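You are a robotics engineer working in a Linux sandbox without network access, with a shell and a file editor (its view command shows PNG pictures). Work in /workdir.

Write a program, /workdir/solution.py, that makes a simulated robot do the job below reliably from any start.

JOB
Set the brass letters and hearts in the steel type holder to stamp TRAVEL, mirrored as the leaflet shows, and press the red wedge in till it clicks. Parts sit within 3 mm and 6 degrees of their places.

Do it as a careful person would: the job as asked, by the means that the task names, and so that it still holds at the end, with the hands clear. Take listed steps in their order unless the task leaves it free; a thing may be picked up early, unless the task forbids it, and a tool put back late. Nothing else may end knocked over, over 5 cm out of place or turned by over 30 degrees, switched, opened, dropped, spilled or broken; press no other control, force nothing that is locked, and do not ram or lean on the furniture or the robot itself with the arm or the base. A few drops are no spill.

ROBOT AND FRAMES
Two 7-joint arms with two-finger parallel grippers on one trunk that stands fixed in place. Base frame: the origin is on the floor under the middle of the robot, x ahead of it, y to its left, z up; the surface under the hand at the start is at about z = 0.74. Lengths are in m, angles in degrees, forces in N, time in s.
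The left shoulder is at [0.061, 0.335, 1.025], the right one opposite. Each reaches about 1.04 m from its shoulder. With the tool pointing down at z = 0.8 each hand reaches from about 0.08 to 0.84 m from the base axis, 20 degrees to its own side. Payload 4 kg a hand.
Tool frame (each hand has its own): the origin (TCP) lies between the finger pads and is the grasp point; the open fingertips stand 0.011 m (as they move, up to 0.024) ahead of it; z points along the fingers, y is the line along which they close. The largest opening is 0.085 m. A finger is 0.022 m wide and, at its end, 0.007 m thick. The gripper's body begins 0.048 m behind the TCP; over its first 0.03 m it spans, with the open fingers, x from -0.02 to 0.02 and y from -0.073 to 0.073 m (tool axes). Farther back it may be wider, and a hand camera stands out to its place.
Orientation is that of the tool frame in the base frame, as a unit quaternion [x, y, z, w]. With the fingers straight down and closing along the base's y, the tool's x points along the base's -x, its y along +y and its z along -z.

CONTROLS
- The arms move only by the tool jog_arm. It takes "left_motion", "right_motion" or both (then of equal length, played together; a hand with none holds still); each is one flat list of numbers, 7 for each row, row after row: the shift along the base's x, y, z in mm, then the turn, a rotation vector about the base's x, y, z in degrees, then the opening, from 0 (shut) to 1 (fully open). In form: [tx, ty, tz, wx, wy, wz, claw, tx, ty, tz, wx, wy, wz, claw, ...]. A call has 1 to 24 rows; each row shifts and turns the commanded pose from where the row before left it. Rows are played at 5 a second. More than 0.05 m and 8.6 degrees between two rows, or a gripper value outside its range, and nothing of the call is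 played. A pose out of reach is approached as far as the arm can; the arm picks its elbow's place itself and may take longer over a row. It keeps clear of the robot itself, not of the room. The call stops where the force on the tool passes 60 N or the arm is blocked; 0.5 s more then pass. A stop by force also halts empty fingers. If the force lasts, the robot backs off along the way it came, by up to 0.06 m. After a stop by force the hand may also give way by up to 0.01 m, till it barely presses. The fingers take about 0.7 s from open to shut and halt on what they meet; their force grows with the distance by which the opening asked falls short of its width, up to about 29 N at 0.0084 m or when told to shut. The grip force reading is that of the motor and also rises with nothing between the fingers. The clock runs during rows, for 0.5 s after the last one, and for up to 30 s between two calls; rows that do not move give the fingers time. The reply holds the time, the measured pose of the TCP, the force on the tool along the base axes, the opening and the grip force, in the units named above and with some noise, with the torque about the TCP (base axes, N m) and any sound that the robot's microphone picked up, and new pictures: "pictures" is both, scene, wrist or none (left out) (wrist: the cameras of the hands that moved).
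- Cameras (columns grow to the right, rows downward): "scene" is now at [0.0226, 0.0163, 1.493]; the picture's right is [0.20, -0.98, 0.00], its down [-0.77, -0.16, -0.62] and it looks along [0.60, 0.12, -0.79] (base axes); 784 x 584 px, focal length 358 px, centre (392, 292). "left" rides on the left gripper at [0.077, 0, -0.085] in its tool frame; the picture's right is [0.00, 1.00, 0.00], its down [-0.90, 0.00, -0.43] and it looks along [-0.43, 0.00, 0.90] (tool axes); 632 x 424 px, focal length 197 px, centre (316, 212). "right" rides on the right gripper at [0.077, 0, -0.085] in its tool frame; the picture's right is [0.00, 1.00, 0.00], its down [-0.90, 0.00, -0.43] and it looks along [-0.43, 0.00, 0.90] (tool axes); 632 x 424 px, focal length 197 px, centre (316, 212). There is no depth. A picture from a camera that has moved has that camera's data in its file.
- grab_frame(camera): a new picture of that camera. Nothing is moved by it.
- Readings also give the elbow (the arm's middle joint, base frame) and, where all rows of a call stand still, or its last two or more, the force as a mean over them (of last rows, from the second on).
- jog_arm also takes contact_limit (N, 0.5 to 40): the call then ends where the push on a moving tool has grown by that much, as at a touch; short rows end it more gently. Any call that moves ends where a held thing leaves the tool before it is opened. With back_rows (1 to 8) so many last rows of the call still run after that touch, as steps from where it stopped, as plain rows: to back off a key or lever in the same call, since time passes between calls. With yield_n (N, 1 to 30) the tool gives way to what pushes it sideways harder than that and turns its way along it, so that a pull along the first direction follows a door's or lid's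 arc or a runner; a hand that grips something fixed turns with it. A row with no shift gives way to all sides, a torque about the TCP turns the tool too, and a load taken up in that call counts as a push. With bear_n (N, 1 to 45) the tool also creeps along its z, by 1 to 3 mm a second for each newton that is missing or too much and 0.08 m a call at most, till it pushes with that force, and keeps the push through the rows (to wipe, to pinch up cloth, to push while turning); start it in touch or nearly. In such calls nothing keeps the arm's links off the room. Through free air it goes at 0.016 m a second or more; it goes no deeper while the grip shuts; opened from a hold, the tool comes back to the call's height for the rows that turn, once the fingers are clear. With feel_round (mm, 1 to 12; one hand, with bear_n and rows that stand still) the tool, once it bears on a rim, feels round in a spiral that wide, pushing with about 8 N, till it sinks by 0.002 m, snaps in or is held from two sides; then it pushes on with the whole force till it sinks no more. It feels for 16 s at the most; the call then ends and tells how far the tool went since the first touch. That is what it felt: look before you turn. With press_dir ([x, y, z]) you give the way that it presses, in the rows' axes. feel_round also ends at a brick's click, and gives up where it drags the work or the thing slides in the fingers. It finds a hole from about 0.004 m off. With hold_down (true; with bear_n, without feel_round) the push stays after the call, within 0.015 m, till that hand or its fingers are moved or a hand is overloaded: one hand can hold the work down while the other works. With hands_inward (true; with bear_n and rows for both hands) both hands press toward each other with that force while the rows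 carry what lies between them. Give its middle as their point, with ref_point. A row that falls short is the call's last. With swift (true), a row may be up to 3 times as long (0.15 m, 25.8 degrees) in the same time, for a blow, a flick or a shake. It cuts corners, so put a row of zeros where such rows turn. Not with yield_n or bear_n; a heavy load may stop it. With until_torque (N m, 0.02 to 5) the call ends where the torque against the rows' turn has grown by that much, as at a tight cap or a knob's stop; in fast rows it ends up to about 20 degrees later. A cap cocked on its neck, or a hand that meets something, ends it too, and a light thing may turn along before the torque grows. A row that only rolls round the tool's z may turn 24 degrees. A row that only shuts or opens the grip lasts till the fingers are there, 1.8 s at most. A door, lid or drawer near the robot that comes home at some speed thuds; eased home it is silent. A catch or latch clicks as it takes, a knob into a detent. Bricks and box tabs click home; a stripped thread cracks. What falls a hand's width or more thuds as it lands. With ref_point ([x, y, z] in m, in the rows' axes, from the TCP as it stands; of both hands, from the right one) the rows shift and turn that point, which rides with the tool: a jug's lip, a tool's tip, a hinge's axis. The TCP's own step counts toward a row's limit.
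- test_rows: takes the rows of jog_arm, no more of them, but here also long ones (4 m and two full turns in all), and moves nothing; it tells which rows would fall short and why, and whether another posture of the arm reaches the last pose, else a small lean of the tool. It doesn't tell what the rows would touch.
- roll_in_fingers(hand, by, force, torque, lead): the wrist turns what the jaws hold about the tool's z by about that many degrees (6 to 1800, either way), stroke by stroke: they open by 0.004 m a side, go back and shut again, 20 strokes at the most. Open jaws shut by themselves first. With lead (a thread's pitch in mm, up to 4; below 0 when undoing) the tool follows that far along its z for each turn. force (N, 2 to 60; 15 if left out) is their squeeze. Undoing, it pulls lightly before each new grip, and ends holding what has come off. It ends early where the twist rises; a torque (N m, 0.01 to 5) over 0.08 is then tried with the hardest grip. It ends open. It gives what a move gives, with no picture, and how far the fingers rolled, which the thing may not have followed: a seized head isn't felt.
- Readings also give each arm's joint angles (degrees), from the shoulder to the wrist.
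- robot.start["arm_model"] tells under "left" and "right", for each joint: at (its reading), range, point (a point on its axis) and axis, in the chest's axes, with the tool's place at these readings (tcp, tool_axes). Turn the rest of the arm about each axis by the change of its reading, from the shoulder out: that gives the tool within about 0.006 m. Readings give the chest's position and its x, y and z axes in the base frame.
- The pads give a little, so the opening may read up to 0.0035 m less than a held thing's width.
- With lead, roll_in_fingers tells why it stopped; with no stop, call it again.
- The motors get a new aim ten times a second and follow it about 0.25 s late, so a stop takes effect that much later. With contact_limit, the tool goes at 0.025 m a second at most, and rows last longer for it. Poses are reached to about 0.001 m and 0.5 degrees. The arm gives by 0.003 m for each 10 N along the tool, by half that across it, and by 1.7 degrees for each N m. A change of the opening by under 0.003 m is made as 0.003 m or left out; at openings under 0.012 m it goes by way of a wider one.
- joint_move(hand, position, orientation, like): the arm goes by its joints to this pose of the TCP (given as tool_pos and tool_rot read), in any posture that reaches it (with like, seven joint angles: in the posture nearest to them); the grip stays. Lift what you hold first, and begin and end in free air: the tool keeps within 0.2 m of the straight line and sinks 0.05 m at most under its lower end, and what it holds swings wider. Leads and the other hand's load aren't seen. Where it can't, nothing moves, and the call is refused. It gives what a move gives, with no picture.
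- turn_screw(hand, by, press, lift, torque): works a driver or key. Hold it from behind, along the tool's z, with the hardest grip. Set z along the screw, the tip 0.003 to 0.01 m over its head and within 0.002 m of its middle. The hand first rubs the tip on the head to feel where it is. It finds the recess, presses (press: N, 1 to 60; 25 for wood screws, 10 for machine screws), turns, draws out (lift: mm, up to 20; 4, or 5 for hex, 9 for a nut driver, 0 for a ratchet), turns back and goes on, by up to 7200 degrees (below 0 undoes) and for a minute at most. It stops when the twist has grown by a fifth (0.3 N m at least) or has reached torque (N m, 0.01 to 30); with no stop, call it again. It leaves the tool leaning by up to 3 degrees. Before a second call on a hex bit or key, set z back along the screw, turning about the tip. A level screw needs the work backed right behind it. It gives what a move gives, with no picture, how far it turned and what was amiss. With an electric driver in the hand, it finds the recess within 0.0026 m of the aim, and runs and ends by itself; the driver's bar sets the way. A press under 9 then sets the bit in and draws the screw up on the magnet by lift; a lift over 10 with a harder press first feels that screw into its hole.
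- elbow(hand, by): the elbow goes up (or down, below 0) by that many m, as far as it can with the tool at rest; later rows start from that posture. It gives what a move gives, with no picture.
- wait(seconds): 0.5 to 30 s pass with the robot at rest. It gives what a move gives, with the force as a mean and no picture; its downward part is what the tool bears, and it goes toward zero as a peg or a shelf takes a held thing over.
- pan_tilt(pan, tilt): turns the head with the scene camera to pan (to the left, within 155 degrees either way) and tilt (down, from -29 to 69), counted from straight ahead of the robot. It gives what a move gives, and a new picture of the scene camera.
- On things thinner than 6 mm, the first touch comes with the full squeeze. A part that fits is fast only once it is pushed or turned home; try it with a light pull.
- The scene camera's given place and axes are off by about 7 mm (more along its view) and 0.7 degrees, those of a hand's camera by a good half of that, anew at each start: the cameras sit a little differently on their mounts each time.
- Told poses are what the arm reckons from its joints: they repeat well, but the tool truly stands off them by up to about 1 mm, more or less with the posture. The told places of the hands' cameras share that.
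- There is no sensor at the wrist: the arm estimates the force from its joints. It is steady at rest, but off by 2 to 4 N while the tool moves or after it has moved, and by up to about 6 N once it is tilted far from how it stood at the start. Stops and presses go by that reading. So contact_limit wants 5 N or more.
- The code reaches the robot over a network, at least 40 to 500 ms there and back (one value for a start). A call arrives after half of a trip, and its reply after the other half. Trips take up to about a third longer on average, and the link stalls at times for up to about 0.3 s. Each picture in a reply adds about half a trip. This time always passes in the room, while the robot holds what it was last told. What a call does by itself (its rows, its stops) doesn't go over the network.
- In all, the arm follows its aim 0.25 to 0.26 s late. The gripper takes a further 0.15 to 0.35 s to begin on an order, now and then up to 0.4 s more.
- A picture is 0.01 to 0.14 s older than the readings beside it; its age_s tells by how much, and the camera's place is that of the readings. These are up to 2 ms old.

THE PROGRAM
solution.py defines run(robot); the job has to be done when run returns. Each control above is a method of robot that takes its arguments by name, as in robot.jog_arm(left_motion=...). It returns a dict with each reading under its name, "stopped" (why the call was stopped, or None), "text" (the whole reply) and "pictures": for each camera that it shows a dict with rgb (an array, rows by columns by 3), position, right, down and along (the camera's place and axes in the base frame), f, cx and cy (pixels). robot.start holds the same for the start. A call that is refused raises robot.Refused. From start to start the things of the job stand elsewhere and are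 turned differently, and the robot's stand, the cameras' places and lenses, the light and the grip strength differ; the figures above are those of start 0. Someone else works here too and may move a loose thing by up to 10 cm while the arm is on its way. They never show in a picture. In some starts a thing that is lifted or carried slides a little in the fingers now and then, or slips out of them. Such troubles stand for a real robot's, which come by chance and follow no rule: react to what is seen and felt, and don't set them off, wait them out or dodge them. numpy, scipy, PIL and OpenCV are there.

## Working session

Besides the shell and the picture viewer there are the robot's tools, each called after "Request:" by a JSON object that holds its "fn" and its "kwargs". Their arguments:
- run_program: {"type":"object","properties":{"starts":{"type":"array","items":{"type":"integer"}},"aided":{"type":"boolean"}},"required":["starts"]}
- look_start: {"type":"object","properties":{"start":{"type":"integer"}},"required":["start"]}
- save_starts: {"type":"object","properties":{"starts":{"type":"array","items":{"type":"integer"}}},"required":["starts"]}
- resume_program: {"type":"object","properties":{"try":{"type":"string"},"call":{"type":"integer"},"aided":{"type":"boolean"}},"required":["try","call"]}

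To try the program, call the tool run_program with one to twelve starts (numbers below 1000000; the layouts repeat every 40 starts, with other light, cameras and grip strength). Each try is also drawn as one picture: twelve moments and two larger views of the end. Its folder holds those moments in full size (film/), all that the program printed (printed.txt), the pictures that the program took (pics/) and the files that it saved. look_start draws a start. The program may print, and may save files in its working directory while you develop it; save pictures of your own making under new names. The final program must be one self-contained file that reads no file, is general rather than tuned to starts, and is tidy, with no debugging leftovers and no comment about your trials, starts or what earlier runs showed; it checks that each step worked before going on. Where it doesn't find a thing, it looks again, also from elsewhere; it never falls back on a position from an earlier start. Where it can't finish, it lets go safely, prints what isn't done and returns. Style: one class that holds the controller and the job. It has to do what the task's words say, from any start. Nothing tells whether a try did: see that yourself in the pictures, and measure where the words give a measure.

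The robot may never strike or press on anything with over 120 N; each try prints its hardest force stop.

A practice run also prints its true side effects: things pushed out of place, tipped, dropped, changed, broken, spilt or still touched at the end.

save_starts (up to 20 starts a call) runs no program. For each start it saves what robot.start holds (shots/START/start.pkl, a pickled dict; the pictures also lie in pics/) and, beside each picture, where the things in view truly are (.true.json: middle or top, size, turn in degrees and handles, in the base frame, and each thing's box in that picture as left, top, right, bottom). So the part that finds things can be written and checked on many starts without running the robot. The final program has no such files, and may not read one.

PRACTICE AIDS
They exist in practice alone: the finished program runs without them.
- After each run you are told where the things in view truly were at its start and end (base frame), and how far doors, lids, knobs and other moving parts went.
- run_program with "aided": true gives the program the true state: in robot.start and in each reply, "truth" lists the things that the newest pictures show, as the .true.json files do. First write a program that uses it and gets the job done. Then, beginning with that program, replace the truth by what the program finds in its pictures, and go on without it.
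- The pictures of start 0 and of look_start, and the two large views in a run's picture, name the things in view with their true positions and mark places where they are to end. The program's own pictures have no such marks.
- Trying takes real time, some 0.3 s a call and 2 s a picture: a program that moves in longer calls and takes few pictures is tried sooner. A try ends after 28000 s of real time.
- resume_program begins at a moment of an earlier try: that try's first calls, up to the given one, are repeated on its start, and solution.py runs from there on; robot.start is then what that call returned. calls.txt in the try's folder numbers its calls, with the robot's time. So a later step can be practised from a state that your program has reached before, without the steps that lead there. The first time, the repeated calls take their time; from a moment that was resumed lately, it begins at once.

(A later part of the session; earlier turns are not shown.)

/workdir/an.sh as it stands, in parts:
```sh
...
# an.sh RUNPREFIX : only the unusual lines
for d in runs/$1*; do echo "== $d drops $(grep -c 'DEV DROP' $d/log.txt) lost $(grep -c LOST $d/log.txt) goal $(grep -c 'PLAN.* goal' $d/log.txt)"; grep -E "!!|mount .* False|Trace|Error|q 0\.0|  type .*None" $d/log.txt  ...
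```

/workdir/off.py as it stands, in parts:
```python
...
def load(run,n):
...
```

```bash
cd /workdir; cat runs/023_start22/log.txt | cut -c1-200; cat runs/023_start22/calls.txt | cut -c1-200; echo; tail -20 runs/023_start29/log.txt | cut -c1-200; tail -5 runs/023_start29/calls.txt | cut -c1-300; cat runs/023_start29/printed.txt | tail; ls -la --time-style=full-iso runs/023_start29 runs/023_start29/pics | tail -20; cat dev.py
```

```text
   3.1 !! TWISTED [121.8, -36.4, 81.8, 92.9, 36.0, 92.5, 139.8]
   7.1   pic 0 scene ['survey', 'find_holder', '<module>']
  12.8   !! play right False None  [ -9.2 -34.2  58.1] [175.2, -72.0, 93.0, 93.1, 72.1, 85.6, 22.4] 0.0
  12.8 table 0.74 0.7821
  12.8 !! TWISTED [175.2, -72.0, 93.0, 93.1, 72.1, 85.6, 22.4]
  24.1   pic 1 right ['look_at', 'calibrate', 'ready', 'find_holder']
  24.1 !! TWISTED [166.3, -56.6, 124.5, 85.9, 50.0, 64.4, 57.3]
  33.4   pic 2 right ['look_at', 'calibrate', 'ready', 'find_holder']
  33.4 !! TWISTED [168.7, -40.9, 141.0, 106.0, 35.1, 45.9, -26.6]
  45.6   !! play right False None  [-2.2 -6.2  0.4] [175.3, -67.7, 93.0, 83.3, 67.5, 89.8, -145.9] 0.04
  45.6 !! TWISTED [175.3, -67.7, 93.0, 83.3, 67.5, 89.8, -145.9]
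  59.9   pic 3 right ['look_at', 'calibrate', 'ready', 'find_holder']
  59.9 !! TWISTED [175.3, -53.7, 111.0, 89.5, 51.3, 73.4, -117.2]
  74.2   !! play right False None  [-16.7 -37.2  17.9] [175.3, -77.0, 90.3, 76.4, 76.8, 92.6, -129.7] 0.04
  74.2 !! TWISTED [175.3, -77.0, 90.3, 76.4, 76.8, 92.6, -129.7]
  89.6   !! play right False None  [ -5.1 -14.8   9.7] [175.4, -75.1, 93.9, 80.0, 74.4, 89.0, -115.6] 0.04
  89.6 !! TWISTED [175.4, -75.1, 93.9, 80.0, 74.4, 89.0, -115.6]
 103.9   !! play right False None  [-1.4 -7.8  7.1] [175.3, -77.7, 90.5, 83.2, 85.7, 85.3, -137.5] 0.04
 103.9 !! TWISTED [175.3, -77.7, 90.5, 83.2, 85.7, 85.3, -137.5]
 104.9   !! play right False None  [ 217.7  497.6 -146.9] [175.2, -73.3, 91.0, 85.6, 79.7, 85.7, -139.2] 0.04
 104.9 !! TWISTED [175.2, -73.3, 91.0, 85.6, 79.7, 85.7, -139.2]
 106.2   !! play right False None  [ 198.   496.2 -128.8] [175.2, -68.3, 94.1, 86.3, 73.0, 83.7, -139.0] 0.04
1 3.1 s jog_arm
2 5.9 s jog_arm
3 7.1 s joint_move
4 7.3 s grab_frame
5 12.8 s jog_arm
6 17.4 s jog_arm
7 20.4 s joint_move
8 24.1 s jog_arm
9 24.3 s grab_frame
10 28.7 s jog_arm
11 29.7 s joint_move
12 33.4 s jog_arm
13 33.7 s grab_frame
14 38.0 s jog_arm
15 39.6 s joint_move
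16 45.6 s jog_arm
17 51.5 s jog_arm
18 54.4 s joint_move
19 59.9 s jog_arm
20 60.2 s grab_frame
21 65.6 s jog_arm
22 68.6 s joint_move
23 74.2 s jog_arm
24 80.2 s jog_arm
25 81.3 s jog_arm
26 84.2 s joint_move
27 89.6 s jog_arm
28 95.4 s jog_arm
29 98.3 s joint_move
30 103.9 s jog_arm
31 104.9 s jog_arm
32 106.2 s jog_arm
33 122.1 s joint_move

 353.2   pic 45 left ['glance_at_holder', 'insert']
 353.2   holder q 0.130 moved [-0.2 -0.1] 0.6 ('err', [-0.6, -1.1], (0.9))
 361.6   down [3.3 0.3 0. ] [-0.4 -1.2  0.7] None
 364.4   slid [0.3 0.4 0. ] [ 2.5 -3.5 -1.5] None
 371.0   pic 46 left ['view_holder', 'read_line']
 371.0   holder q 0.187 moved [ 0.  -0.1] -0.6 ('err', [-0.6, 0.2], (0.3))
 371.0 LINE 3 heart(-0.2,-0.0,-0) L(-0.0,-0.5,0) E(-0.0,-0.5,-0)
 375.1   pic 47 left ['look_at', 'confirm']
 375.1 PLAN V left insert [0.482 0.423 0.752] cost 0.0 yaw -136 lean 0 open 35 match 0.97 ('err', 0, 0, 0, 1, 'tilt', 0) [-2. 28.  6.]
 387.8   pic 48 left ['glance_at_holder', 'insert']
 387.8   holder q 0.124 moved [-0.5 -0.2] 0.8 ('err', [-1.1, -0.5], (1.1))
 396.1   down [2.9 0.4 0. ] [-0.2 -0.3  0.9] None
 398.8   slid [ 0.5  0.4 -0.3] [ 0.4 -3.3  1. ] None
 405.6   pic 49 left ['view_holder', 'read_line']
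 405.6   holder q 0.191 moved [0.3 0.1] -0.7 ('err', [-0.8, 0.0], (0.4))
 405.6 LINE 4 heart(-0.3,0.1,-0) L(-0.2,-0.3,-0) E(-0.2,-0.4,-0) V(-0.2,-0.5,1)
 409.4   pic 50 left ['look_at', 'confirm']
 409.4 PLAN A left insert [0.5   0.236 0.752] cost 0.0 yaw 147 lean 0 open 35 match 0.97 ('err', 0, 0, 0, 1, 'tilt', 0) [ -4.  31. -15.]
 426.8   pic 51 left ['glance_at_holder', 'insert']
 426.8   holder q 0.159 moved [ 0.1 -0.4] 0.4 ('err', [-0.7, -0.6], (0.8))
231 424.0 s jog_arm
232 426.8 s jog_arm
233 427.0 s grab_frame
234 429.0 s jog_arm
235 432.0 s jog_arm
-rw-r--r-- 1 agent agent    196 1970-01-01 00:00:00.000000000 +0000 195_left.json
-rw-r--r-- 1 agent agent 380800 1970-01-01 00:00:00.000000000 +0000 195_left.png
-rw-r--r-- 1 agent agent    197 1970-01-01 00:00:00.000000000 +0000 208_left.json
-rw-r--r-- 1 agent agent 372874 1970-01-01 00:00:00.000000000 +0000 208_left.png
-rw-r--r-- 1 agent agent    199 1970-01-01 00:00:00.000000000 +0000 210_left.json
-rw-r--r-- 1 agent agent 377511 1970-01-01 00:00:00.000000000 +0000 210_left.png
-rw-r--r-- 1 agent agent    197 1970-01-01 00:00:00.000000000 +0000 224_left.json
-rw-r--r-- 1 agent agent 382856 1970-01-01 00:00:00.000000000 +0000 224_left.png
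-rw-r--r-- 1 agent agent    199 1970-01-01 00:00:00.000000000 +0000 236_left.json
-rw-r--r-- 1 agent agent 369702 1970-01-01 00:00:00.000000000 +0000 236_left.png
-rw-r--r-- 1 agent agent    201 1970-01-01 00:00:00.000000000 +0000 238_left.json
-rw-r--r-- 1 agent agent 380964 1970-01-01 00:00:00.000000000 +0000 238_left.png
-rw-r--r-- 1 agent agent    194 1970-01-01 00:00:00.000000000 +0000 246_left.json
-rw-r--r-- 1 agent agent 383998 1970-01-01 00:00:00.000000000 +0000 246_left.png
-rw-r--r-- 1 agent agent    194 1970-01-01 00:00:00.000000000 +0000 258_left.json
-rw-r--r-- 1 agent agent 373657 1970-01-01 00:00:00.000000000 +0000 258_left.png
-rw-r--r-- 1 agent agent    201 1970-01-01 00:00:00.000000000 +0000 260_left.json
-rw-r--r-- 1 agent agent 367901 1970-01-01 00:00:00.000000000 +0000 260_left.png
-rw-r--r-- 1 agent agent    198 1970-01-01 00:00:00.000000000 +0000 272_left.json
-rw-r--r-- 1 agent agent 381648 1970-01-01 00:00:00.000000000 +0000 272_left.png


import pickle,time,traceback
class Dev(TypeSetter):
    def __init__(s,robot):
        s.log=open('log.txt','w'); s.views=[]; s.truth=[]; s.t0=time.process_time()
        super().__init__(robot)
    def say(s,*a):
        print(('%6.1f '%s.state['time_s']+' '.join(map(str,a))).replace('np.float64',''),file=s.log,flush=True)
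    def snapshot(s,camera):
        r=s.robot.grab_frame(camera=camera); s.truth=r.get('truth',[])
        v=s.develop(camera,r['pictures'][camera]); v.n=len(s.views)
        s.views.append(dict(camera=camera,pic=r['pictures'][camera],truth=s.truth,mount=s.mount[camera].copy(),pose=None if camera=='scene' else s.pose(camera),held=s.held and (s.held.part.kind,s.held.seat),holder=s.holder,count=s.count,parts=[(p.kind,p.centre,p.axes) for p in s.parts],heights=None if s.heights is None else s.heights.astype(np.float16)))
        import inspect
        if len(s.views)>260: raise Unfinished('dev limit')
        s.say('  pic',v.n,camera,[f.function for f in inspect.stack()[1:6] if f.function not in('look','run','advance')])
        return v
    def play(s,hand,poses,gap=None,rest=0,**o):
        poses=list(poses); ok=super().play(hand,poses,gap,rest,**o)
        t=s.state['text']; heard=t[t.index('heard'):][:40].split('\n')[0] if 'heard' in t else ''
        if (not ok and 'contact_limit' not in o) or heard or (s.state['stopped'] and 'contact_limit' not in o): s.say('  !! play',hand,ok,s.state['stopped'],heard,poses and np.round((s.pose(hand)[0]-poses[-1][0])/MM,1),s.state[hand+'_joint angles'],s.state[hand+'_finger_gap'])
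        return ok
    def true(s,kind,c):
        T=[t for t in s.truth if {'heart':'brass heart','wedge':'locking wedge','holder':'steel type holder'}.get(kind,'letter %s type'%kind.lower())==t['name']]
        return min(T,key=lambda t:np.linalg.norm(c-t['centre'])) if T else None
    def err(s,p):
        t=s.true(p.kind,p.centre)
        return '' if not t else ('err',*np.round((p.centre-t['centre'])/MM).astype(int).tolist(),round(s.wrap(s.heading(p.axes[:,0])-t['yaw'])),'tilt',t['tilt'])
    def solve_mount(s,hand,sights):
        r=super().solve_mount(hand,sights); s.say('mount',hand,r,sum(len(v.read) for v in sights),s.mount[hand].round(2)); return r
    def feel_table(s,hand):
        super().feel_table(hand); s.say('table',s.table,round(s.pose(hand)[0][2]-.03-SHUT_REACH,4))
    def close_up(s,hand):
        r=super().close_up(hand)
        if r: s.say('!! CLOSED UP')
        return r
    def fit_holder(s,view,guess,reach):
        p,q=super().fit_holder(view,guess,reach); t=s.true('holder',p[0]); d=s.relative(guess,p)
        s.say('  holder q %.3f'%q,'moved',(d[0][:2]/MM).round(1),round(s.heading(d[1][:,0]),1),t and ('err',(((p[0]-.0385*p[1][:,0]-t['centre'])@p[1])[:2]/MM).round(1).tolist(),round(s.wrap(s.heading(p[1][:,0])-t['yaw']),1)) or ''); return p,q
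    def fit_part(s,O,kind,c):
        r=super().fit_part(O,kind,c); O and s.say('  type',kind,len(O),c.round(3),r and (r.axes[:,2].round(2),r.axes[2].round(2),round(r.match,2),s.err(r))); return r
    def carve(s,O,kind,c):
        r=super().carve(O,kind,c); s.say('!! carve',kind,len(O),c.round(3),r and ((r.size/MM).round(),round(r.centre[2]-r.size[2]/2,3),round(s.heading(r.axes[:,0])),s.err(r))); return r
    def read_channel(s,v):
        n=s.count; super().read_channel(v)
        if s.count<n: s.say('!! COUNT FELL',n,s.count,'pic',v.n)
    def park(s,hand):
        if hand not in s.parked and s.twisted(hand): s.say('!! TWISTED',s.state[hand+'_joint angles'])
        super().park(hand)
    def let_go(s,g):
        if s.dropped(): s.say('!! LOST',g.part.kind,s.pose(g.hand)[0].round(3))
        super().let_go(g)
    def set_aside(s):
        s.say('!! ASIDE'); super().set_aside()
    def take(s,g):
        r=super().take(g)
        if not r: s.say('!! TAKE FAILED',s.state['stopped'],s.state[g.hand+'_finger_gap'])
        return r
    def report(s,what,v):
        h=s.held and s.held.hand
        if what=='plan':
            if not v: return s.say('!! no plan/confirm')
            y,l=s.yaw_and_lean(v.pose[1]); s.say('PLAN',v.part.kind,v.hand,'goal' if v.goal else 'insert',v.part.centre.round(3),'cost %.1f yaw %.0f lean %.0f open %.0f'%(v.cost,y,np.linalg.norm(l),v.opening/MM),'match %.2f'%v.part.match,s.err(v.part),np.round(s.state[v.hand+'_joint angles'][:3]))
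        elif what=='seat': s.say('  seat',None if v is None else (((v[0]-s.held.seat[0])/MM).round(1),s.rotation_vector(v[1]@s.held.seat[1].T).round(1)))
        elif what in('down','slid'): s.say('  '+what,((s.pose(h)[0]-v)@s.holder[1]/MM).round(1),s.force(h),s.state['stopped'] and 'STOP')
        elif what=='press':
            h=[k for k in HANDS if k not in s.parked][0]; s.say('  press',((s.pose(h)[0]-v)@s.holder[1]/MM).round(1),s.force(h),s.clicked,(s.pose(h)[1][:,2]@s.holder[1])[:2].round(2))
        elif what=='line': s.say('LINE',s.count,' '.join('%s(%.1f,%.1f,%.0f)'%(p.kind,(c[0]-s.place_of(min(i,8))[0][0])/MM,c[1]/MM,s.heading(a[:,0])) for i,(p,c,a) in enumerate(s.in_line())))
def run(robot):
    d=Dev(robot)
    try: d.run()
    except Exception: print(traceback.format_exc()[-900:]); d.say(traceback.format_exc())
    pickle.dump(d.views,open('views.pkl','wb'))
    print('pics',len(d.views),'cpu',round(time.process_time()-d.t0))
```

```bash
cd /workdir; ls runs/023_start29/pics | grep png | tr '\n' ' '; echo; grep -n grab runs/023_start29/calls.txt | tr '\n' ' ' | cut -c1-1500; echo; cat runs/023_start29/printed.txt; ls runs/023_start46; tail -3 runs/023_start46/log.txt runs/023_start46/calls.txt; cat runs/023_start46/printed.txt; free -g; nproc; df -h /workdir | tail -1; du -sh runs
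```

```text
000_left.png 000_right.png 000_scene.png 004_scene.png 011_left.png 013_left.png 016_left.png 018_left.png 022_left.png 025_left.png 027_left.png 030_left.png 032_left.png 035_left.png 038_left.png 041_left.png 043_left.png 046_left.png 048_left.png 051_left.png 064_left.png 078_left.png 080_left.png 083_left.png 100_left.png 103_left.png 105_left.png 107_left.png 110_left.png 114_left.png 116_left.png 127_left.png 129_left.png 131_left.png 134_left.png 136_left.png 138_left.png 155_left.png 157_left.png 160_left.png 162_left.png 164_left.png 167_left.png 183_left.png 186_left.png 195_left.png 208_left.png 210_left.png 224_left.png 236_left.png 238_left.png 246_left.png 258_left.png 260_left.png 272_left.png 
3:3 6.5 s grab_frame 8:8 19.2 s grab_frame 10:10 23.5 s grab_frame 12:12 27.5 s grab_frame 14:14 30.1 s grab_frame 17:17 38.4 s grab_frame 19:19 41.4 s grab_frame 21:21 45.8 s grab_frame 23:23 49.8 s grab_frame 25:25 52.3 s grab_frame 27:27 56.3 s grab_frame 29:29 62.4 s grab_frame 31:31 69.5 s grab_frame 33:33 72.1 s grab_frame 35:35 75.7 s grab_frame 37:37 78.2 s grab_frame 39:39 82.7 s grab_frame 49:49 100.6 s grab_frame 60:60 118.8 s grab_frame 62:62 122.3 s grab_frame 64:64 125.1 s grab_frame 79:79 150.3 s grab_frame 81:81 153.7 s grab_frame 83:83 156.5 s grab_frame 85:85 160.2 s grab_frame 87:87 163.6 s grab_frame 90:90 173.8 s grab_frame 92:92 180.2 s grab_frame 101:101 194.3 s grab_frame 103:103 198.5 s grab_frame 105:105 202.8 s grab_frame 107:107 206.9 s grab_frame 109:109 210.8 s grab_frame 111:111 217.0 s grab_frame 126:126 240.6 s grab_frame 128:128 243.8 s grab_frame 130:130 248.5 s grab_frame 132:132 252.6 s grab_frame 134:134 256.9 s grab_frame 136:136 262.6 s grab_frame 151:151 288.9 s grab_frame 153:153 293.3 s grab_frame 162:162 308.7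 s grab_frame 173:173 327.0 s grab_frame 175:175 332.1 s grab_frame 188:188 353.4 s grab_frame 199:199 371.2 s grab_frame 201:201 375.4 s grab_frame 208:208 388.0 s grab_frame 219:219 405.8 s grab_frame 221:221 409.7 s grab_frame 233:233 427.0 s grab_frame 

log.txt
pics
printed.txt
solution.py
               total        used        free      shared  buff/cache   available
Mem:               3           0           3           0           0           3
Swap:              0           0           0
2
/dev/vda        252G  8.1G   74G  10% /
6.3G	runstail: option used in invalid context -- 3
```

```bash
cd /workdir; python - <<'E'
import pickle,glob,numpy as np
for n in range(0,60):
    try: s=pickle.load(open(f'shots/{n}/start.pkl','rb'))
    except Exception as e: continue
    print(n,s['left_joint angles'],s['right_joint angles'],np.round(s['left_tool_pos'],2),np.round(s['right_tool_pos'],2))
print(s['arm_model']['left']['range'],s['arm_model']['right']['range'])
E
```

```text
0 [8.6, 16.9, -24.3, 82.4, 6.9, 82.1, 147.2] [-24.9, 31.7, -59.9, 88.7, 28.0, 75.8, 141.7] [0.44 0.14 1.08] [ 0.49 -0.24  1.  ]
1 [-27.5, 33.1, -48.5, 81.1, 24.8, 76.9, 158.1] [-11.5, 17.4, -46.5, 87.5, 12.7, 80.5, 144.2] [0.54 0.32 1.  ] [ 0.43 -0.17  1.07]
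2 [-15.6, 21.1, -37.3, 85.9, 12.9, 77.4, 157.3] [-3.4, 19.2, -42.0, 81.1, 12.9, 84.5, 141.6] [0.48 0.25 1.04] [ 0.44 -0.15  1.09]
3 [-10.3, 29.9, -45.5, 80.2, 21.3, 78.6, 144.5] [-7.5, 31.6, -46.0, 76.7, 22.4, 80.9, 142.4] [0.51 0.19 1.02] [ 0.52 -0.17  1.03]
4 [7.3, 19.5, -30.3, 79.0, 9.7, 84.1, 142.9] [-35.8, 34.9, -78.0, 85.5, 34.0, 86.8, 138.3] [0.44 0.12 1.08] [ 0.48 -0.26  1.05]
5 [6.0, 18.2, -29.6, 81.0, 8.9, 83.1, 144.6] [-29.1, 29.0, -65.0, 82.1, 26.3, 85.1, 144.8] [0.44 0.14 1.08] [ 0.48 -0.25  1.06]
6 [-55.3, 5.4, -4.6, 93.6, 0.5, 81.1, -129.3] [19.8, 22.5, -19.2, 74.9, 7.2, 83.8, 141.5] [0.28 0.6  1.08] [ 0.45 -0.08  1.07]
7 [-6.0, 18.6, -23.7, 82.4, 7.5, 80.5, 162.1] [-20.9, 18.5, -57.8, 87.7, 15.7, 82.4, 142.3] [0.48 0.25 1.06] [ 0.42 -0.19  1.08]
8 [48.7, 13.3, 60.3, 91.2, -11.6, 82.2, -167.6] [8.1, 35.4, -33.0, 71.2, 18.9, 78.6, 140.2] [0.44 0.32 1.08] [ 0.53 -0.1   1.  ]
9 [-0.1, 33.6, -37.4, 79.0, 20.4, 74.2, 141.8] [-36.3, 36.9, -79.4, 87.8, 36.3, 85.3, 136.1] [0.52 0.14 0.98] [ 0.48 -0.26  1.03]
10 [-40.2, 26.4, -70.2, 86.7, 24.9, 84.2, 149.5] [-15.8, 31.5, -51.7, 84.4, 25.0, 76.1, 142.2] [0.46 0.29 1.07] [ 0.5 -0.2  1. ]
11 [19.0, 21.5, 34.1, 86.9, -12.3, 75.4, -163.6] [2.1, 33.2, -36.9, 73.5, 19.5, 79.5, 141.9] [0.5  0.36 1.02] [ 0.53 -0.13  1.01]
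12 [6.5, 30.9, -28.1, 72.7, 14.3, 79.8, 146.2] [-28.0, 40.8, -60.8, 79.2, 35.4, 80.1, 147.6] [0.53 0.13 1.02] [ 0.55 -0.29  0.99]
13 [-2.4, 11.2, -27.9, 87.9, 5.2, 82.2, 154.0] [-13.2, 29.3, -48.4, 79.8, 21.8, 80.6, 144.8] [0.42 0.2  1.09] [ 0.51 -0.2   1.04]
14 [-6.0, 25.3, -35.2, 77.0, 14.4, 82.2, 151.4] [-27.3, 32.4, -61.2, 91.6, 29.3, 73.7, 141.3] [0.51 0.2  1.06] [ 0.48 -0.25  0.99]
15 [35.4, 25.5, 72.1, 87.4, -24.3, 84.7, -142.7] [17.7, 22.4, -21.0, 79.0, 8.0, 80.0, 141.5] [0.47 0.41 1.06] [ 0.45 -0.09  1.05]
16 [7.4, 22.0, -33.1, 80.6, 11.9, 80.9, 139.6] [-26.5, 31.8, -64.7, 84.0, 28.8, 82.1, 141.2] [0.45 0.11 1.06] [ 0.49 -0.24  1.04]
17 [-5.8, 19.0, -24.0, 82.7, 7.7, 79.9, 161.6] [-6.8, 31.6, -46.3, 74.5, 22.5, 83.0, 142.1] [0.49 0.25 1.06] [ 0.52 -0.17  1.04]
18 [47.1, 25.1, 75.4, 86.6, -24.2, 86.9, -152.0] [19.5, 23.0, -20.0, 75.3, 7.8, 83.0, 140.9] [0.47 0.34 1.07] [ 0.45 -0.08  1.07]
19 [-27.7, 41.1, -73.3, 89.7, 39.9, 79.4, 130.6] [-5.7, 33.6, -43.5, 81.3, 23.3, 74.3, 140.8] [0.49 0.23 0.98] [ 0.52 -0.16  0.99]
20 [29.3, 38.1, 67.9, 82.1, -35.1, 82.9, -141.6] [-7.0, 31.7, -46.1, 75.6, 22.5, 81.9, 142.2] [0.54 0.4  1.  ] [ 0.52 -0.17  1.03]
21 [9.8, 19.5, -27.0, 79.8, 8.8, 82.7, 143.5] [-26.5, 30.0, -60.7, 86.8, 26.4, 78.6, 143.8] [0.44 0.12 1.07] [ 0.49 -0.24  1.02]
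22 [-4.9, 30.4, -40.7, 77.4, 19.6, 79.5, 144.7] [121.9, -36.4, 81.8, 92.8, 36.0, 92.5, 139.8] [0.52 0.17 1.02] [ 0.43 -0.33  1.08]
23 [11.4, 36.4, -28.6, 71.5, 16.9, 76.1, 140.8] [20.0, 26.8, 48.5, 92.3, -21.0, 70.4, -147.4] [0.54 0.09 0.98] [ 0.5  -0.42  0.98]
24 [-4.2, 17.9, -20.9, 81.3, 6.4, 82.0, 163.3] [-18.1, 31.9, -55.2, 83.9, 26.3, 77.9, 141.5] [0.48 0.25 1.07] [ 0.5  -0.21  1.01]
25 [18.5, 22.7, -21.8, 73.0, 8.3, 85.7, 140.7] [30.0, 25.0, 54.1, 84.7, -20.3, 80.5, -155.2] [0.45 0.08 1.08] [ 0.51 -0.37  1.04]
26 [-7.1, 30.8, -40.1, 83.8, 20.0, 72.7, 144.9] [-9.7, 31.3, -48.2, 77.3, 23.1, 81.2, 142.4] [0.51 0.18 0.99] [ 0.51 -0.18  1.03]
27 [35.9, 28.2, 67.7, 82.4, -26.1, 86.4, -149.1] [1.5, 34.8, -39.5, 74.5, 21.7, 78.0, 139.8] [0.5  0.37 1.06] [ 0.53 -0.13  1.  ]
28 [-33.1, 42.3, -68.6, 79.8, 39.2, 83.6, 145.9] [33.3, 15.4, -11.4, 81.1, 2.9, 83.7, 135.3] [0.54 0.31 1.  ] [ 0.37 -0.05  1.09]
29 [-38.1, 28.4, -68.7, 90.6, 26.8, 79.5, 146.8] [13.4, 20.6, -24.6, 76.6, 8.4, 84.6, 142.5] [0.46 0.28 1.03] [ 0.45 -0.11  1.08]
30 [-10.7, 25.8, -40.0, 81.2, 16.5, 78.9, 150.3] [-42.2, 35.3, -83.3, 88.1, 35.1, 87.8, 138.7] [0.5  0.21 1.04] [ 0.46 -0.29  1.05]
31 [12.2, 16.1, 32.5, 86.5, -8.8, 79.8, -159.2] [25.3, 28.8, -17.2, 80.5, 8.7, 71.9, 136.8] [0.47 0.41 1.06] [ 0.46 -0.04  0.99]
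32 [-11.9, 30.8, -47.5, 82.1, 22.8, 77.0, 143.4] [-33.9, 32.0, -66.4, 81.8, 29.2, 84.8, 148.3] [0.51 0.19 1.01] [ 0.5  -0.29  1.05]
33 [38.0, 31.6, 69.7, 89.7, -30.0, 79.8, -145.6] [11.2, 35.8, -31.3, 65.8, 18.0, 82.8, 140.1] [0.5  0.37 1.01] [ 0.54 -0.08  1.02]
34 [-51.1, 34.4, -88.0, 91.9, 34.5, 87.3, 141.6] [33.9, 16.2, -11.0, 85.0, 3.3, 79.0, 134.8] [0.44 0.32 1.06] [ 0.37 -0.05  1.06]
35 [-3.3, 30.1, -39.4, 75.5, 18.8, 80.8, 144.9] [-30.9, 21.9, -71.8, 89.8, 21.0, 83.5, 137.9] [0.52 0.16 1.03] [ 0.41 -0.2   1.07]
36 [6.8, 21.9, -32.5, 83.9, 11.9, 77.6, 140.0] [-12.8, 29.4, -48.9, 77.9, 21.9, 82.3, 144.7] [0.44 0.12 1.04] [ 0.51 -0.2   1.04]
37 [41.5, 27.7, 66.7, 92.7, -26.0, 77.0, -151.2] [1.5, 32.2, -36.7, 73.3, 18.8, 80.5, 143.1] [0.49 0.35 1.01] [ 0.52 -0.14  1.02]
38 [-15.2, 18.2, -34.0, 82.0, 10.1, 82.8, 161.3] [36.1, 15.7, -8.0, 82.8, 2.2, 81.6, 135.9] [0.48 0.26 1.08] [ 0.37 -0.05  1.08]
39 [-31.0, 39.7, -66.3, 81.5, 36.2, 81.9, 144.9] [-12.8, 17.2, -48.0, 86.6, 12.8, 81.8, 144.3] [0.53 0.29 1.  ] [ 0.42 -0.18  1.08]
[[-175.0, 175.0], [-126.0, 126.0], [-175.0, 175.0], [2.0, 145.0], [-175.0, 175.0], [-117.0, 117.0], [-175.0, 175.0]] [[-175.0, 175.0], [-126.0, 126.0], [-175.0, 175.0], [2.0, 145.0], [-175.0, 175.0], [-117.0, 117.0], [-175.0, 175.0]]
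```

```bash
cd /workdir; grep -v "pic\b" runs/023_start46/log.txt | cut -c1-170 | tail -40; ls -la runs/023_start46/pics | tail -3; grep -n "\.view\|view=" src/*.py | cut -c1-170
```

```text
 216.3   holder q 0.199 moved [-0.2 -0.2] 0.0 ('err', [0.2, 0.3], (-0.1))
 216.3 LINE 2 heart(-0.6,0.1,-0) L(-0.4,-0.2,0)
 220.2 PLAN E left insert [0.591 0.024 0.752] cost 0.0 yaw 179 lean 0 open 35 match 0.98 ('err', 0, -1, 0, -1, 'tilt', 0) [46. 46. 22.]
 239.7   holder q 0.139 moved [-0.5  0.2] 0.5 ('err', [-0.3, 0.1], (0.4))
 249.3   down [ 2.9  0.1 -0.2] [-0.1 -0.8 -1.7] None
 252.3   slid [ 0.4 -0.   0.2] [ 1.1 -3.  -4. ] None
 259.4   holder q 0.196 moved [0.6 0.1] -0.5 ('err', [0.3, 0.6], (-0.1))
 259.4 LINE 3 heart(-0.7,0.0,-0) L(-0.5,-0.3,0) E(-0.5,-0.2,-0)
 264.1 PLAN V left insert [0.719 0.34  0.752] cost 0.1 yaw 136 lean 0 open 35 match 0.98 ('err', 1, -1, 0, 0, 'tilt', 0) [-1. 52. 11.]
 285.1   holder q 0.131 moved [-0.4 -0.3] 0.8 ('err', [-0.1, -0.2], (0.7))
 291.9   down [3.  0.2 0. ] [ 2.1 -1.5 -2.7] None
 295.0   slid [-0.   0.2  0.6] [-0.2 -3.3 -4.5] None
 302.5   holder q 0.197 moved [0.5 0.1] -0.8 ('err', [0.3, 0.5], (-0.1))
 302.5 LINE 4 heart(-0.6,0.0,-0) L(-0.5,-0.2,0) E(-0.4,-0.2,0) V(-0.4,-0.2,1)
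 313.9 PLAN A right insert [ 0.689 -0.174  0.752] cost 5.1 yaw 74 lean 18 open 35 match 0.98 ('err', 0, 0, 0, 0, 'tilt', 0) [  4.  50. -11.]
 341.4   holder q 0.175 moved [-1.3 -0.7] 0.0 ('err', [-0.9, -0.3], (-0.1))
 351.4   down [2.9 0.2 0.3] [-1.   1.2  1. ] None
 354.5   slid [-0.3  0.6  0.2] [-0.3 -0.1  0.3] None
 362.1   holder q 0.210 moved [0.1 0.3] -0.1 ('err', [-0.8, 0.1], (-0.2))
 362.1 LINE 5 heart(-0.6,0.1,2) L(-0.4,-0.1,-0) E(-0.3,0.0,0) V(-0.3,-0.0,1) A(-0.1,0.0,1)
 372.7 PLAN R left insert [0.74  0.29  0.752] cost 0.9 yaw 157 lean 0 open 35 match 0.98 ('err', 0, -1, 0, 0, 'tilt', 0) [ 6. 53. 12.]
 392.7   holder q 0.194 moved [1.1 0.7] -0.1 ('err', [0.3, 0.8], (-0.2))
 402.1   down [ 3.5 -0.3 -0.1] [ 1.  -2.9 -2.2] None
 405.3   slid [-0.9 -0.5 -0.3] [ 0.8 -4.9 -2. ] None
 412.5   holder q 0.208 moved [ 0.2 -0.1] 0.2 ('err', [0.5, 0.5], (0.0))
 412.5 LINE 6 heart(-0.8,0.2,1) L(-0.7,-0.3,-0) E(-0.7,-0.2,-0) V(-0.8,-0.4,0) A(-0.7,-0.5,0) R(-0.6,-0.6,-0)
 417.3 PLAN T left insert [0.627 0.103 0.752] cost 1.2 yaw 110 lean 6 open 35 match 0.98 ('err', 0, -1, 0, -1, 'tilt', 0) [20. 48.  5.]
 429.7   holder q 0.197 moved [-0.2  0. ] -0.2 ('err', [0.2, 0.7], (-0.1))
 437.7   down [ 3.3 -0.1 -0.3] [ 2.2 -2.3 -1.3] None
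 441.0   slid [-0.4 -0.1 -0.2] [ 1.  -1.7 -2. ] None
 448.3   holder q 0.209 moved [ 0.2 -0.3] -0.0 ('err', [0.5, 0.4], (-0.1))
 448.3 LINE 7 heart(-0.6,0.1,1) L(-0.6,-0.2,-0) E(-0.6,-0.1,-0) V(-0.6,-0.3,0) A(-0.6,-0.3,0) R(-0.6,-0.4,0) T(-0.3,0.1,0)
 453.2 PLAN heart left insert [0.748 0.389 0.752] cost 3.1 yaw 54 lean 6 open 35 match 0.99 ('err', 0, -1, 0, -1, 'tilt', 0) [ 3. 54. 19.]
 482.0   holder q 0.173 moved [-0.3 -0.3] 0.7 ('err', [0.2, -0.3], (0.5))
 493.1   down [ 3.5 -0.3  0.1] [-0.7 -4.  -2.9] None
 496.9   slid [-0.1 -0.3  0.7] [ 0.3 -5.7 -3.2] None
 504.7   holder q 0.205 moved [0.2 0.3] -0.5 ('err', [0.4, 0.3], (0.1))
 504.7 LINE 8 heart(-0.8,0.3,1) L(-0.7,-0.1,-0) E(-0.7,-0.1,-1) V(-0.8,-0.3,0) A(-0.8,-0.4,0) R(-0.7,-0.6,0) T(-0.5,-0.2,-0) heart(-0.2,-0.3,0)
 528.8   type wedge 5 [0.537 0.167 0.748] (array([0.07, 1.  , 0.  ]), array([-1.,  0.,  0.]), (-0.45), ('err', 0, -1, 0, -180, 'tilt', 90))
 533.4 PLAN wedge left goal [0.537 0.167 0.748] cost 1.0 yaw 85 lean 55 open 35 match -0.32 ('err', 0, -1, 0, 179, 'tilt', 90) [  2.  40. -13.]
-rw-r--r-- 1 agent agent 346979 Jan  1  1970 315_left.png
-rw-r--r-- 1 agent agent    199 Jan  1  1970 317_left.json
-rw-r--r-- 1 agent agent 351318 Jan  1  1970 317_left.png
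src/40_vision.py:92:    def new_part(self, kind, centre, axes=None, view=None, match=0.0):
src/40_vision.py:97:        return SimpleNamespace(kind=kind, centre=centre, axes=axes, size=self.size_of(kind), view=view, match=match,
src/40_vision.py:209:            marks = [self.marking(outline.view, side, size[order[:2]]) for outline in outlines
src/40_vision.py:210:                     if axes[:, 2] @ self.unit(outline.view.position - side[0]) > 0.3]
src/40_vision.py:242:        return SimpleNamespace(view=view, reach=(hull @ RAYS.T).max(0), hides=np.array([covered, covered | rim]))
src/40_vision.py:253:                pixels = self.project(outline.view, corners)
src/40_vision.py:263:        part = self.new_part(kind, centre, axes, outlines[-1].view, -np.sqrt(2 * cost / len(RAYS) / len(outlines)))
src/40_vision.py:383:        return [self.new_part(kind, blob.centre, view=view)
src/50_plan.py:158:            pose = self.viewpoint(hand, points, eyes, near or self.aim[hand], turning)
src/50_plan.py:263:                self.parts = [part for part in self.parts if part.view.camera != hand or part.axes is None]
src/50_plan.py:340:                view = self.view_holder(self.ready(self.hand_for(guess[0])), guess, 30 * MM)
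src/50_plan.py:386:            view = self.view_holder(hand, self.holder, 10 * MM, heights) or self.find_holder()
src/60_job.py:34:        self.parts.append(self.new_part("wedge" if grip.part.kind == "wedge" else None, centre, view=grip.part.view))
src/60_job.py:82:        if (self.glance_at_holder(place) or self.view_holder(grip.hand, self.holder, 10 * MM)) and self.lower_in(place):
```

```bash
cd /workdir; for s in 20 25 26; do echo == $s; grep -E "PLAN|LOST|LINE|!!" runs/023_start$s/log.txt | sed 's/array//g; s/  */ /g; s/[()'"'"']//g' | cut -c1-120 | awk '/LINE/{print $1,$2,$3; next}{print}' ; done | head -120
```

```text
== 20
 93.6 PLAN heart right insert [ 0.458 -0.109 0.752] cost 1.4 yaw -66 lean 6 open 35 match 0.97 err, 1, 1, 0, 0, tilt, 0 
 108.1 !! play right False stopped in row 4 right hand: the held thing left the tool; the commanded pose is now the meas
 108.1 !! ASIDE
 108.1 !! LOST heart [ 0.495 -0.039 0.829]
114.8 LINE 0
 132.6 PLAN heart left insert [ 0.473 -0.081 0.752] cost 0.0 yaw -77 lean 0 open 35 match 0.98 err, 0, -1, 0, 0, tilt, 0
 145.5 !! LOST heart [ 0.474 -0.085 0.775]
 148.3 !! TAKE FAILED None 0.0309
 155.1 PLAN heart left insert [0.583 0.397 0.752] cost 0.0 yaw 94 lean 0 open 35 match 0.99 err, 0, -1, 0, 0, tilt, 0 [-
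 172.5 !! play left False stopped in row 10 left hand: the held thing left the tool; the commanded pose is now the measu
 172.5 !! ASIDE
 172.5 !! LOST heart [0.574 0.296 0.833]
177.6 LINE 0
 185.4 PLAN heart left goal [0.567 0.325 0.752] cost 1.2 yaw 97 lean 0 open 28 match 0.99 err, 0, 0, 0, 0, tilt, 0 [-15.
 208.3 PLAN heart left insert [ 0.461 -0.001 0.752] cost 0.0 yaw -90 lean 0 open 35 match 0.98 err, 0, -1, 0, 0, tilt, 0
239.2 LINE 1
 243.6 PLAN L left insert [0.66 0.107 0.752] cost 0.0 yaw 102 lean 0 open 35 match 0.98 err, 0, 0, 0, 0, tilt, 0 [10. 52
 269.6 !! ASIDE
281.6 LINE 1
 289.0 PLAN L left insert [ 0.46 -0.001 0.752] cost 0.0 yaw -90 lean 0 open 35 match 0.98 err, 0, 0, 0, 0, tilt, 0 [61. 
 311.0 !! ASIDE
 313.2 !! play left False stopped in row 9 left hand: the held thing left the tool; the commanded pose is now the measur
 313.2 !! LOST L [ 0.461 -0.002 0.823]
319.6 LINE 1
 327.0 PLAN L left insert [0.487 0.047 0.752] cost 0.0 yaw -90 lean 0 open 35 match 0.97 err, 1, 0, 0, -1, tilt, 0 [56. 
 340.4 !! play left False stopped in row 7 left hand: the held thing left the tool; the commanded pose is now the measur
 340.4 !! ASIDE
 340.4 !! LOST L [0.561 0.113 0.846]
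346.9 LINE 1
 378.9 PLAN L left goal [0.489 0.127 0.752] cost 0.6 yaw -176 lean 35 open 30 match -0.79 err, -1, 0, 0, 1, tilt, 90 [34
 409.2 PLAN L left insert [0.46 0.001 0.752] cost 0.0 yaw 154 lean 0 open 35 match 0.99 err, 0, 0, 0, 0, tilt, 0 [ 34. 3
442.5 LINE 2
 448.1 PLAN E left goal [ 0.481 -0.229 0.752] cost 33.5 yaw -17 lean 25 open 35 match 0.97 err, 1, 0, 0, 0, tilt, 0 [59.
 486.2 PLAN E left insert [0.46 0.001 0.752] cost 0.0 yaw -90 lean 0 open 35 match 0.97 err, 0, 0, 0, 0, tilt, 0 [62. 50
523.8 LINE 3
 529.7 PLAN V left insert [0.554 0.345 0.752] cost 0.0 yaw -65 lean 0 open 35 match 0.99 err, 1, 0, 0, 0, tilt, 0 [27. 4
567.2 LINE 4
 583.0 PLAN A right goal [ 0.625 -0.13 0.752] cost 0.4 yaw -103 lean 0 open 33 match 0.97 err, 0, 1, 0, 0, tilt, 0 [21. 
 736.4 !! play right False stopped in row 5 right hand: the held thing left the tool; the commanded pose is now the meas
 736.4 !! LOST A [ 0.562 -0.082 0.825]
 745.3 PLAN A right insert [ 0.597 -0.126 0.752] cost 0.0 yaw -105 lean 0 open 35 match 0.97 err, 0, 1, 0, 1, tilt, 0 [2
784.8 LINE 5
 790.5 PLAN R right insert [0.369 0.217 0.752] cost 0.0 yaw -68 lean 0 open 35 match 0.92 err, -1, 0, 0, 0, tilt, 0 [ 36
819.9 LINE 6
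 825.1 PLAN T right goal [ 0.542 -0.149 0.752] cost 2.2 yaw -117 lean 25 open 35 match 0.95 err, 0, 0, 0, 0, tilt, 0 [27
 844.9 !! play right False stopped in row 10 right hand: the held thing left the tool; the commanded pose is now the mea
 844.9 !! LOST T [0.46 0.011 0.794]
 883.4 PLAN T left goal [0.424 0.006 0.752] cost 0.5 yaw 22 lean 35 open 29 match -0.67 err, 0, 0, 0, -180, tilt, 90 [ 1
 910.4 PLAN T left insert [ 0.46 -0.001 0.752] cost 0.0 yaw 133 lean 0 open 35 match 0.96 err, 0, -1, 0, 0, tilt, 0 [32.
940.1 LINE 7
 944.8 PLAN heart left insert [ 0.398 -0.129 0.752] cost 0.0 yaw 100 lean 0 open 35 match 0.99 err, 1, -1, 0, 1, tilt, 0
973.1 LINE 8
 995.9 PLAN wedge left goal [0.682 0.439 0.748] cost 0.1 yaw 113 lean 0 open 35 match -0.29 err, 0, -1, 0, 180, tilt, 90
1044.3 PLAN wedge left goal [0.461 0. 0.748] cost 1.0 yaw -89 lean 35 open 35 match -0.32 err, 0, 0, 0, -179, tilt, 90 [
1096.9 PLAN wedge left insert [ 0.461 -0.001 0.75 ] cost 0.0 yaw -150 lean 0 open 35 match -0.29 err, 0, 0, 0, -1, tilt,
1135.7 LINE 8
1153.8 !! play left True None heard: snap [ 0.6 -1.1 -1.3] [41.9, 51.6, 24.8, 78.5, -24.0, 54.8, -101.4] 0.0
1157.2 !! play left False None [ 0.3 0.5 -13.2] [42.6, 47.5, 26.4, 76.3, -22.2, 61.0, -103.3] 0.0
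1161.0 LINE 8
== 25
 92.9 PLAN heart right insert [ 0.737 -0.106 0.752] cost 0.8 yaw -111 lean 6 open 35 match 0.99 err, 0, 0, 0, -1, tilt, 
 104.1 !! play right False stopped in row 4 right hand: the held thing left the tool; the commanded pose is now the meas
 104.1 !! ASIDE
 104.1 !! LOST heart [ 0.683 -0.106 0.831]
110.3 LINE 0
 137.2 PLAN heart right goal [ 0.76 -0.114 0.752] cost 0.7 yaw 164 lean 55 open 28 match -0.38 err, -1, 0, 0, -180, tilt
 177.1 PLAN heart right goal [0.479 0. 0.752] cost 0.5 yaw 165 lean 35 open 28 match -0.25 err, 0, 0, -1, 180, tilt, 180
 221.2 PLAN heart right goal [0.479 0. 0.752] cost 0.8 yaw 166 lean 35 open 28 match -0.69 err, -1, 0, 0, 1, tilt, 90 [ 
 251.3 PLAN heart right insert [0.479 0.002 0.752] cost 0.0 yaw 17 lean 0 open 35 match 0.99 err, -1, 0, 0, 1, tilt, 0 [
 266.1 !! play right False stopped in row 7 right hand: the held thing left the tool; the commanded pose is now the meas
 266.1 !! ASIDE
 266.1 !! LOST heart [ 0.541 -0.037 0.834]
271.2 LINE 0
 293.3 PLAN heart right goal [ 0.5 -0.052 0.748] cost 0.7 yaw -104 lean 55 open 35 match -0.66 err, 0, 1, 0, 114, tilt, 
 326.6 PLAN heart left insert [0.48 0.002 0.752] cost 0.0 yaw 96 lean 0 open 35 match 0.99 err, 0, 1, 0, 0, tilt, 0 [51.
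357.3 LINE 1
 360.5 PLAN L left insert [ 0.532 -0.142 0.752] cost 0.0 yaw 175 lean 0 open 35 match 0.99 err, 0, 0, 0, 0, tilt, 0 [71.
391.4 LINE 2
 403.2 PLAN E right goal [ 0.708 -0.383 0.752] cost 2.5 yaw -109 lean 25 open 30 match 0.99 err, 0, 0, 0, -1, tilt, 0 [ 
 431.3 PLAN E right insert [0.48 0.001 0.752] cost 0.0 yaw -90 lean 0 open 35 match 0.96 err, -1, 0, 0, 0, tilt, 0 [27. 
459.4 LINE 3
 472.1 PLAN V left insert [0.749 0.236 0.752] cost 0.8 yaw 171 lean 6 open 35 match 0.99 err, 0, 1, 0, 0, tilt, 0 [20. 5
504.1 LINE 4
 516.7 PLAN A right insert [ 0.661 -0.296 0.752] cost 0.0 yaw -70 lean 0 open 35 match 0.99 err, -1, 0, 0, 0, tilt, 0 [-
554.1 LINE 5
 558.4 PLAN R right insert [0.545 0.144 0.752] cost 0.0 yaw 145 lean 0 open 35 match 0.98 err, 0, 0, 0, 0, tilt, 0 [54. 
721.8 LINE 6
 726.2 PLAN T right insert [ 0.534 -0.194 0.752] cost 0.0 yaw 112 lean 0 open 35 match 0.99 err, -1, 0, 0, 1, tilt, 0 [3
761.4 LINE 7
 770.9 PLAN heart left insert [0.651 0.272 0.752] cost 0.9 yaw 31 lean 6 open 35 match 0.99 err, 0, 0, 0, -1, tilt, 0 [ 
811.8 LINE 8
 836.3 PLAN wedge left goal [0.677 0.087 0.748] cost 0.5 yaw -178 lean 0 open 35 match -0.23 err, 1, 1, 0, -180, tilt, 9
 881.0 PLAN wedge left goal [ 0.48 -0.001 0.748] cost 0.7 yaw -89 lean 35 open 35 match -0.32 err, 0, 0, 0, -179, tilt, 
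 933.8 PLAN wedge right insert [ 0.48 -0.001 0.75 ] cost 0.0 yaw -109 lean 0 open 35 match -0.22 err, 0, 0, 0, -180, til
967.8 LINE 8
 987.3 !! play right True None heard: snap [3.8 0.1 1.7] [21.5, 50.9, 5.6, 76.0, -5.2, 53.0, -105.0] 0.0
 990.8 !! play right False None [ -0.1 0.3 -13.9] [21.6, 47.1, 6.2, 73.2, -5.3, 60.1, -104.9] 0.0
994.4 LINE 8
== 26
 68.6 PLAN heart left goal [0.748 0.023 0.752] cost 1.1 yaw 165 lean 12 open 28 match 0.99 err, 0, 0, 0, 0, tilt, 0 [22.
 91.7 PLAN heart left insert [ 0.48 -0.02 0.752] cost 0.0 yaw 89 lean 0 open 35 match 0.99 err, 0, 0, 0, -1, tilt, 0 [ 1
 106.4 !! play left False stopped in row 1 left hand: the held thing left the tool; the commanded pose is now the measur
 106.4 !! ASIDE
 106.4 !! LOST heart [ 0.48 -0.017 0.81 ]
112.8 LINE 0
 137.5 PLAN heart left goal [ 0.478 -0.005 0.748] cost 0.7 yaw 51 lean 55 open 35 match -0.74 err, 0, -1, 0, 175, tilt, 
 166.2 PLAN heart left insert [ 0.48 -0.021 0.752] cost 0.0 yaw 51 lean 0 open 35 match 0.98 err, 0, 0, 0, 1, tilt, 0 [ 
 185.7 !! play left False stopped in row 24 left hand: the held thing left the tool; the commanded pose is now the measu
 185.7 !! ASIDE
 185.7 !! LOST heart [0.591 0.008 0.841]
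191.6 LINE 0
 194.7 PLAN heart left insert [ 0.611 -0.03 0.76 ] cost 2.0 yaw 165 lean 0 open 35 match 0.99 err, 1, 0, 0, 0, tilt, 0 [
227.0 LINE 1
 274.5 PLAN L left insert [0.787 0.28 0.752] cost 1.0 yaw 33 lean 6 open 35 match 0.99 err, 0, 0, 0, 0, tilt, 0 [ -9. 68
 297.3 !! ASIDE
308.8 LINE 1
 316.3 PLAN L left insert [ 0.48 -0.021 0.752] cost 0.0 yaw -91 lean 0 open 35 match 0.99 err, 0, -1, 0, -1, tilt, 0 [53
344.6 LINE 2
 358.2 PLAN E right insert [ 0.743 -0.226 0.752] cost 0.0 yaw -167 lean 0 open 35 match 0.98 err, 1, 1, 0, -1, tilt, 0 [
```

```bash
cd /workdir; f(){ awk -v a=$2 -v b=$3 '$1>=a && $1<=b' runs/023_start$1/log.txt | sed 's/array//g; s/  */ /g; s/[()'"'"']//g' | cut -c1-170; awk -v a=$2 -v b=$3 '$2>=a && $2<=b' runs/023_start$1/calls.txt | tr '\n' ';' | sed 's/ s jog_arm//g'; echo; }; f 20 243 314; f 20 583 740; f 25 558 725; f 26 274 310
```

```text
 243.6 pic 30 left [look_at, confirm]
 243.6 PLAN L left insert [0.66 0.107 0.752] cost 0.0 yaw 102 lean 0 open 35 match 0.98 err, 0, 0, 0, 0, tilt, 0 [10. 52. -9.]
 260.5 pic 31 left [glance_at_holder, insert]
 260.5 holder q 0.168 moved [-0.2 0.6] 0.4 err, [-0.7, 0.5], 0.4
 268.2 down [3.5 0.5 9.1] [-1.7 -0.5 1.9] STOP
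 269.6 !! ASIDE
 281.6 pic 32 left [view_holder, read_line]
 281.6 holder q 0.213 moved [ 0.6 -0.6] -0.4 err, [-0.1, 0.2], 0.0
 281.6 LINE 1 heart-0.2,0.3,2
 284.9 pic 33 left [look_at, examine, find]
 289.0 pic 34 left [look_at, confirm]
 289.0 PLAN L left insert [ 0.46 -0.001 0.752] cost 0.0 yaw -90 lean 0 open 35 match 0.98 err, 0, 0, 0, 0, tilt, 0 [61. 50. 30.]
 301.9 pic 35 left [glance_at_holder, insert]
 301.9 holder q 0.163 moved [-0.3 0.2] 0.3 err, [-0.4, 0.1], 0.4
 309.5 down [3.2 0.2 8.9] [-3.6 -0.3 -0.1] STOP
 311.0 !! ASIDE
 313.2 !! play left False stopped in row 9 left hand: the held thing left the tool; the commanded pose is now the measured one [ 1. 1.8 30. ] [58.0, 44.6, 30.9, 89.4, -26
 313.2 !! LOST L [ 0.461 -0.002 0.823]
129 243.6;130 243.8 s grab_frame;131 245.9;132 246.9;133 247.9;134 249.0;135 250.8;136 251.8;137 253.4;138 255.0;139 260.5;140 260.6 s grab_frame;141 262.6;142 263.6;143 264.7;144 265.7;145 268.2;146 269.6;147 272.7;148 275.2;149 276.6;150 277.9;151 281.6;152 281.8 s grab_frame;153 284.9;154 285.0 s grab_frame;155 289.0;156 289.1 s grab_frame;157 291.3;158 293.1;159 294.2;160 295.2;161 296.2;162 298.0;163 299.5;164 301.9;165 302.0 s grab_frame;166 304.1;167 305.1;168 306.1;169 307.1;170 309.5;171 311.0;172 313.2;
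 583.0 pic 62 right [look_at, confirm]
 583.0 PLAN A right goal [ 0.625 -0.13 0.752] cost 0.4 yaw -103 lean 0 open 33 match 0.97 err, 0, 1, 0, 0, tilt, 0 [21. 46. -8.]
 736.4 !! play right False stopped in row 5 right hand: the held thing left the tool; the commanded pose is now the measured one [101.6 -81.7 32.5] [11.3, 49.6, -28.0, 78
 736.4 !! LOST A [ 0.562 -0.082 0.825]
326 583.0;327 583.3 s grab_frame;328 588.8;329 590.0;330 591.2;331 595.0;332 626.8;333 631.2;334 634.2;335 645.4;336 673.4;337 704.9;338 736.4;339 738.2;340 739.6;
 558.4 pic 66 right [look_at, confirm]
 558.4 PLAN R right insert [0.545 0.144 0.752] cost 0.0 yaw 145 lean 0 open 35 match 0.98 err, 0, 0, 0, 0, tilt, 0 [54. 61. 8.]
 577.1 pic 67 right [glance_at_holder, insert]
 577.1 holder q 0.172 moved [ 0.4 -0.2] 0.3 err, [-0.5, -0.9], 0.5
 652.5 down [3.2 0.1 0. ] [-0.2 0.7 2.9] None
 714.8 slid [ 0.3 0.6 -0.1] [-1. -1.7 2.3] None
 721.8 pic 68 right [view_holder, read_line]
 721.8 holder q 0.217 moved [-0.2 0.1] -0.3 err, [-0.8, -0.6], 0.3
 721.8 LINE 6 heart-0.7,0.4,1 L-0.6,-0.2,-1 E-0.5,-0.3,-0 V-0.5,-0.3,0 A-0.5,-0.5,0 R-0.4,-0.0,0
314 558.4;315 558.7 s grab_frame;316 561.1;317 562.3;318 563.5;319 565.4;320 566.6;321 567.8;322 569.0;323 570.8;324 572.4;325 577.1;326 580.4 s grab_frame;327 612.2;328 621.9;329 652.5;330 683.2;331 714.8;332 716.6;333 717.9;334 721.8;335 722.0 s grab_frame;
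 274.5 pic 36 left [look_at, confirm]
 274.5 PLAN L left insert [0.787 0.28 0.752] cost 1.0 yaw 33 lean 6 open 35 match 0.99 err, 0, 0, 0, 0, tilt, 0 [ -9. 68. -30.]
 291.3 pic 37 left [glance_at_holder, insert]
 291.3 holder q 0.142 moved [-0.3 0.6] -0.0 err, [-0.1, 0.9], -0.1
 295.8 down [ 2.9 1. 13.4] [ 0.4 -1. 0.4] STOP
 297.3 !! ASIDE
 308.8 pic 38 left [view_holder, read_line]
 308.8 holder q 0.195 moved [-0.3 -0.4] 0.0 err, [-0.3, 0.5], -0.1
 308.8 LINE 1 heart-0.0,0.2,1
145 274.5;146 274.7 s grab_frame;147 280.6;148 282.1;149 283.2;150 285.1;151 286.9;152 288.4;153 291.3;154 291.5 s grab_frame;155 293.4;156 295.8;157 297.3;158 300.1;159 302.2;160 303.7;161 305.0;162 308.8;163 309.0 s grab_frame;
```

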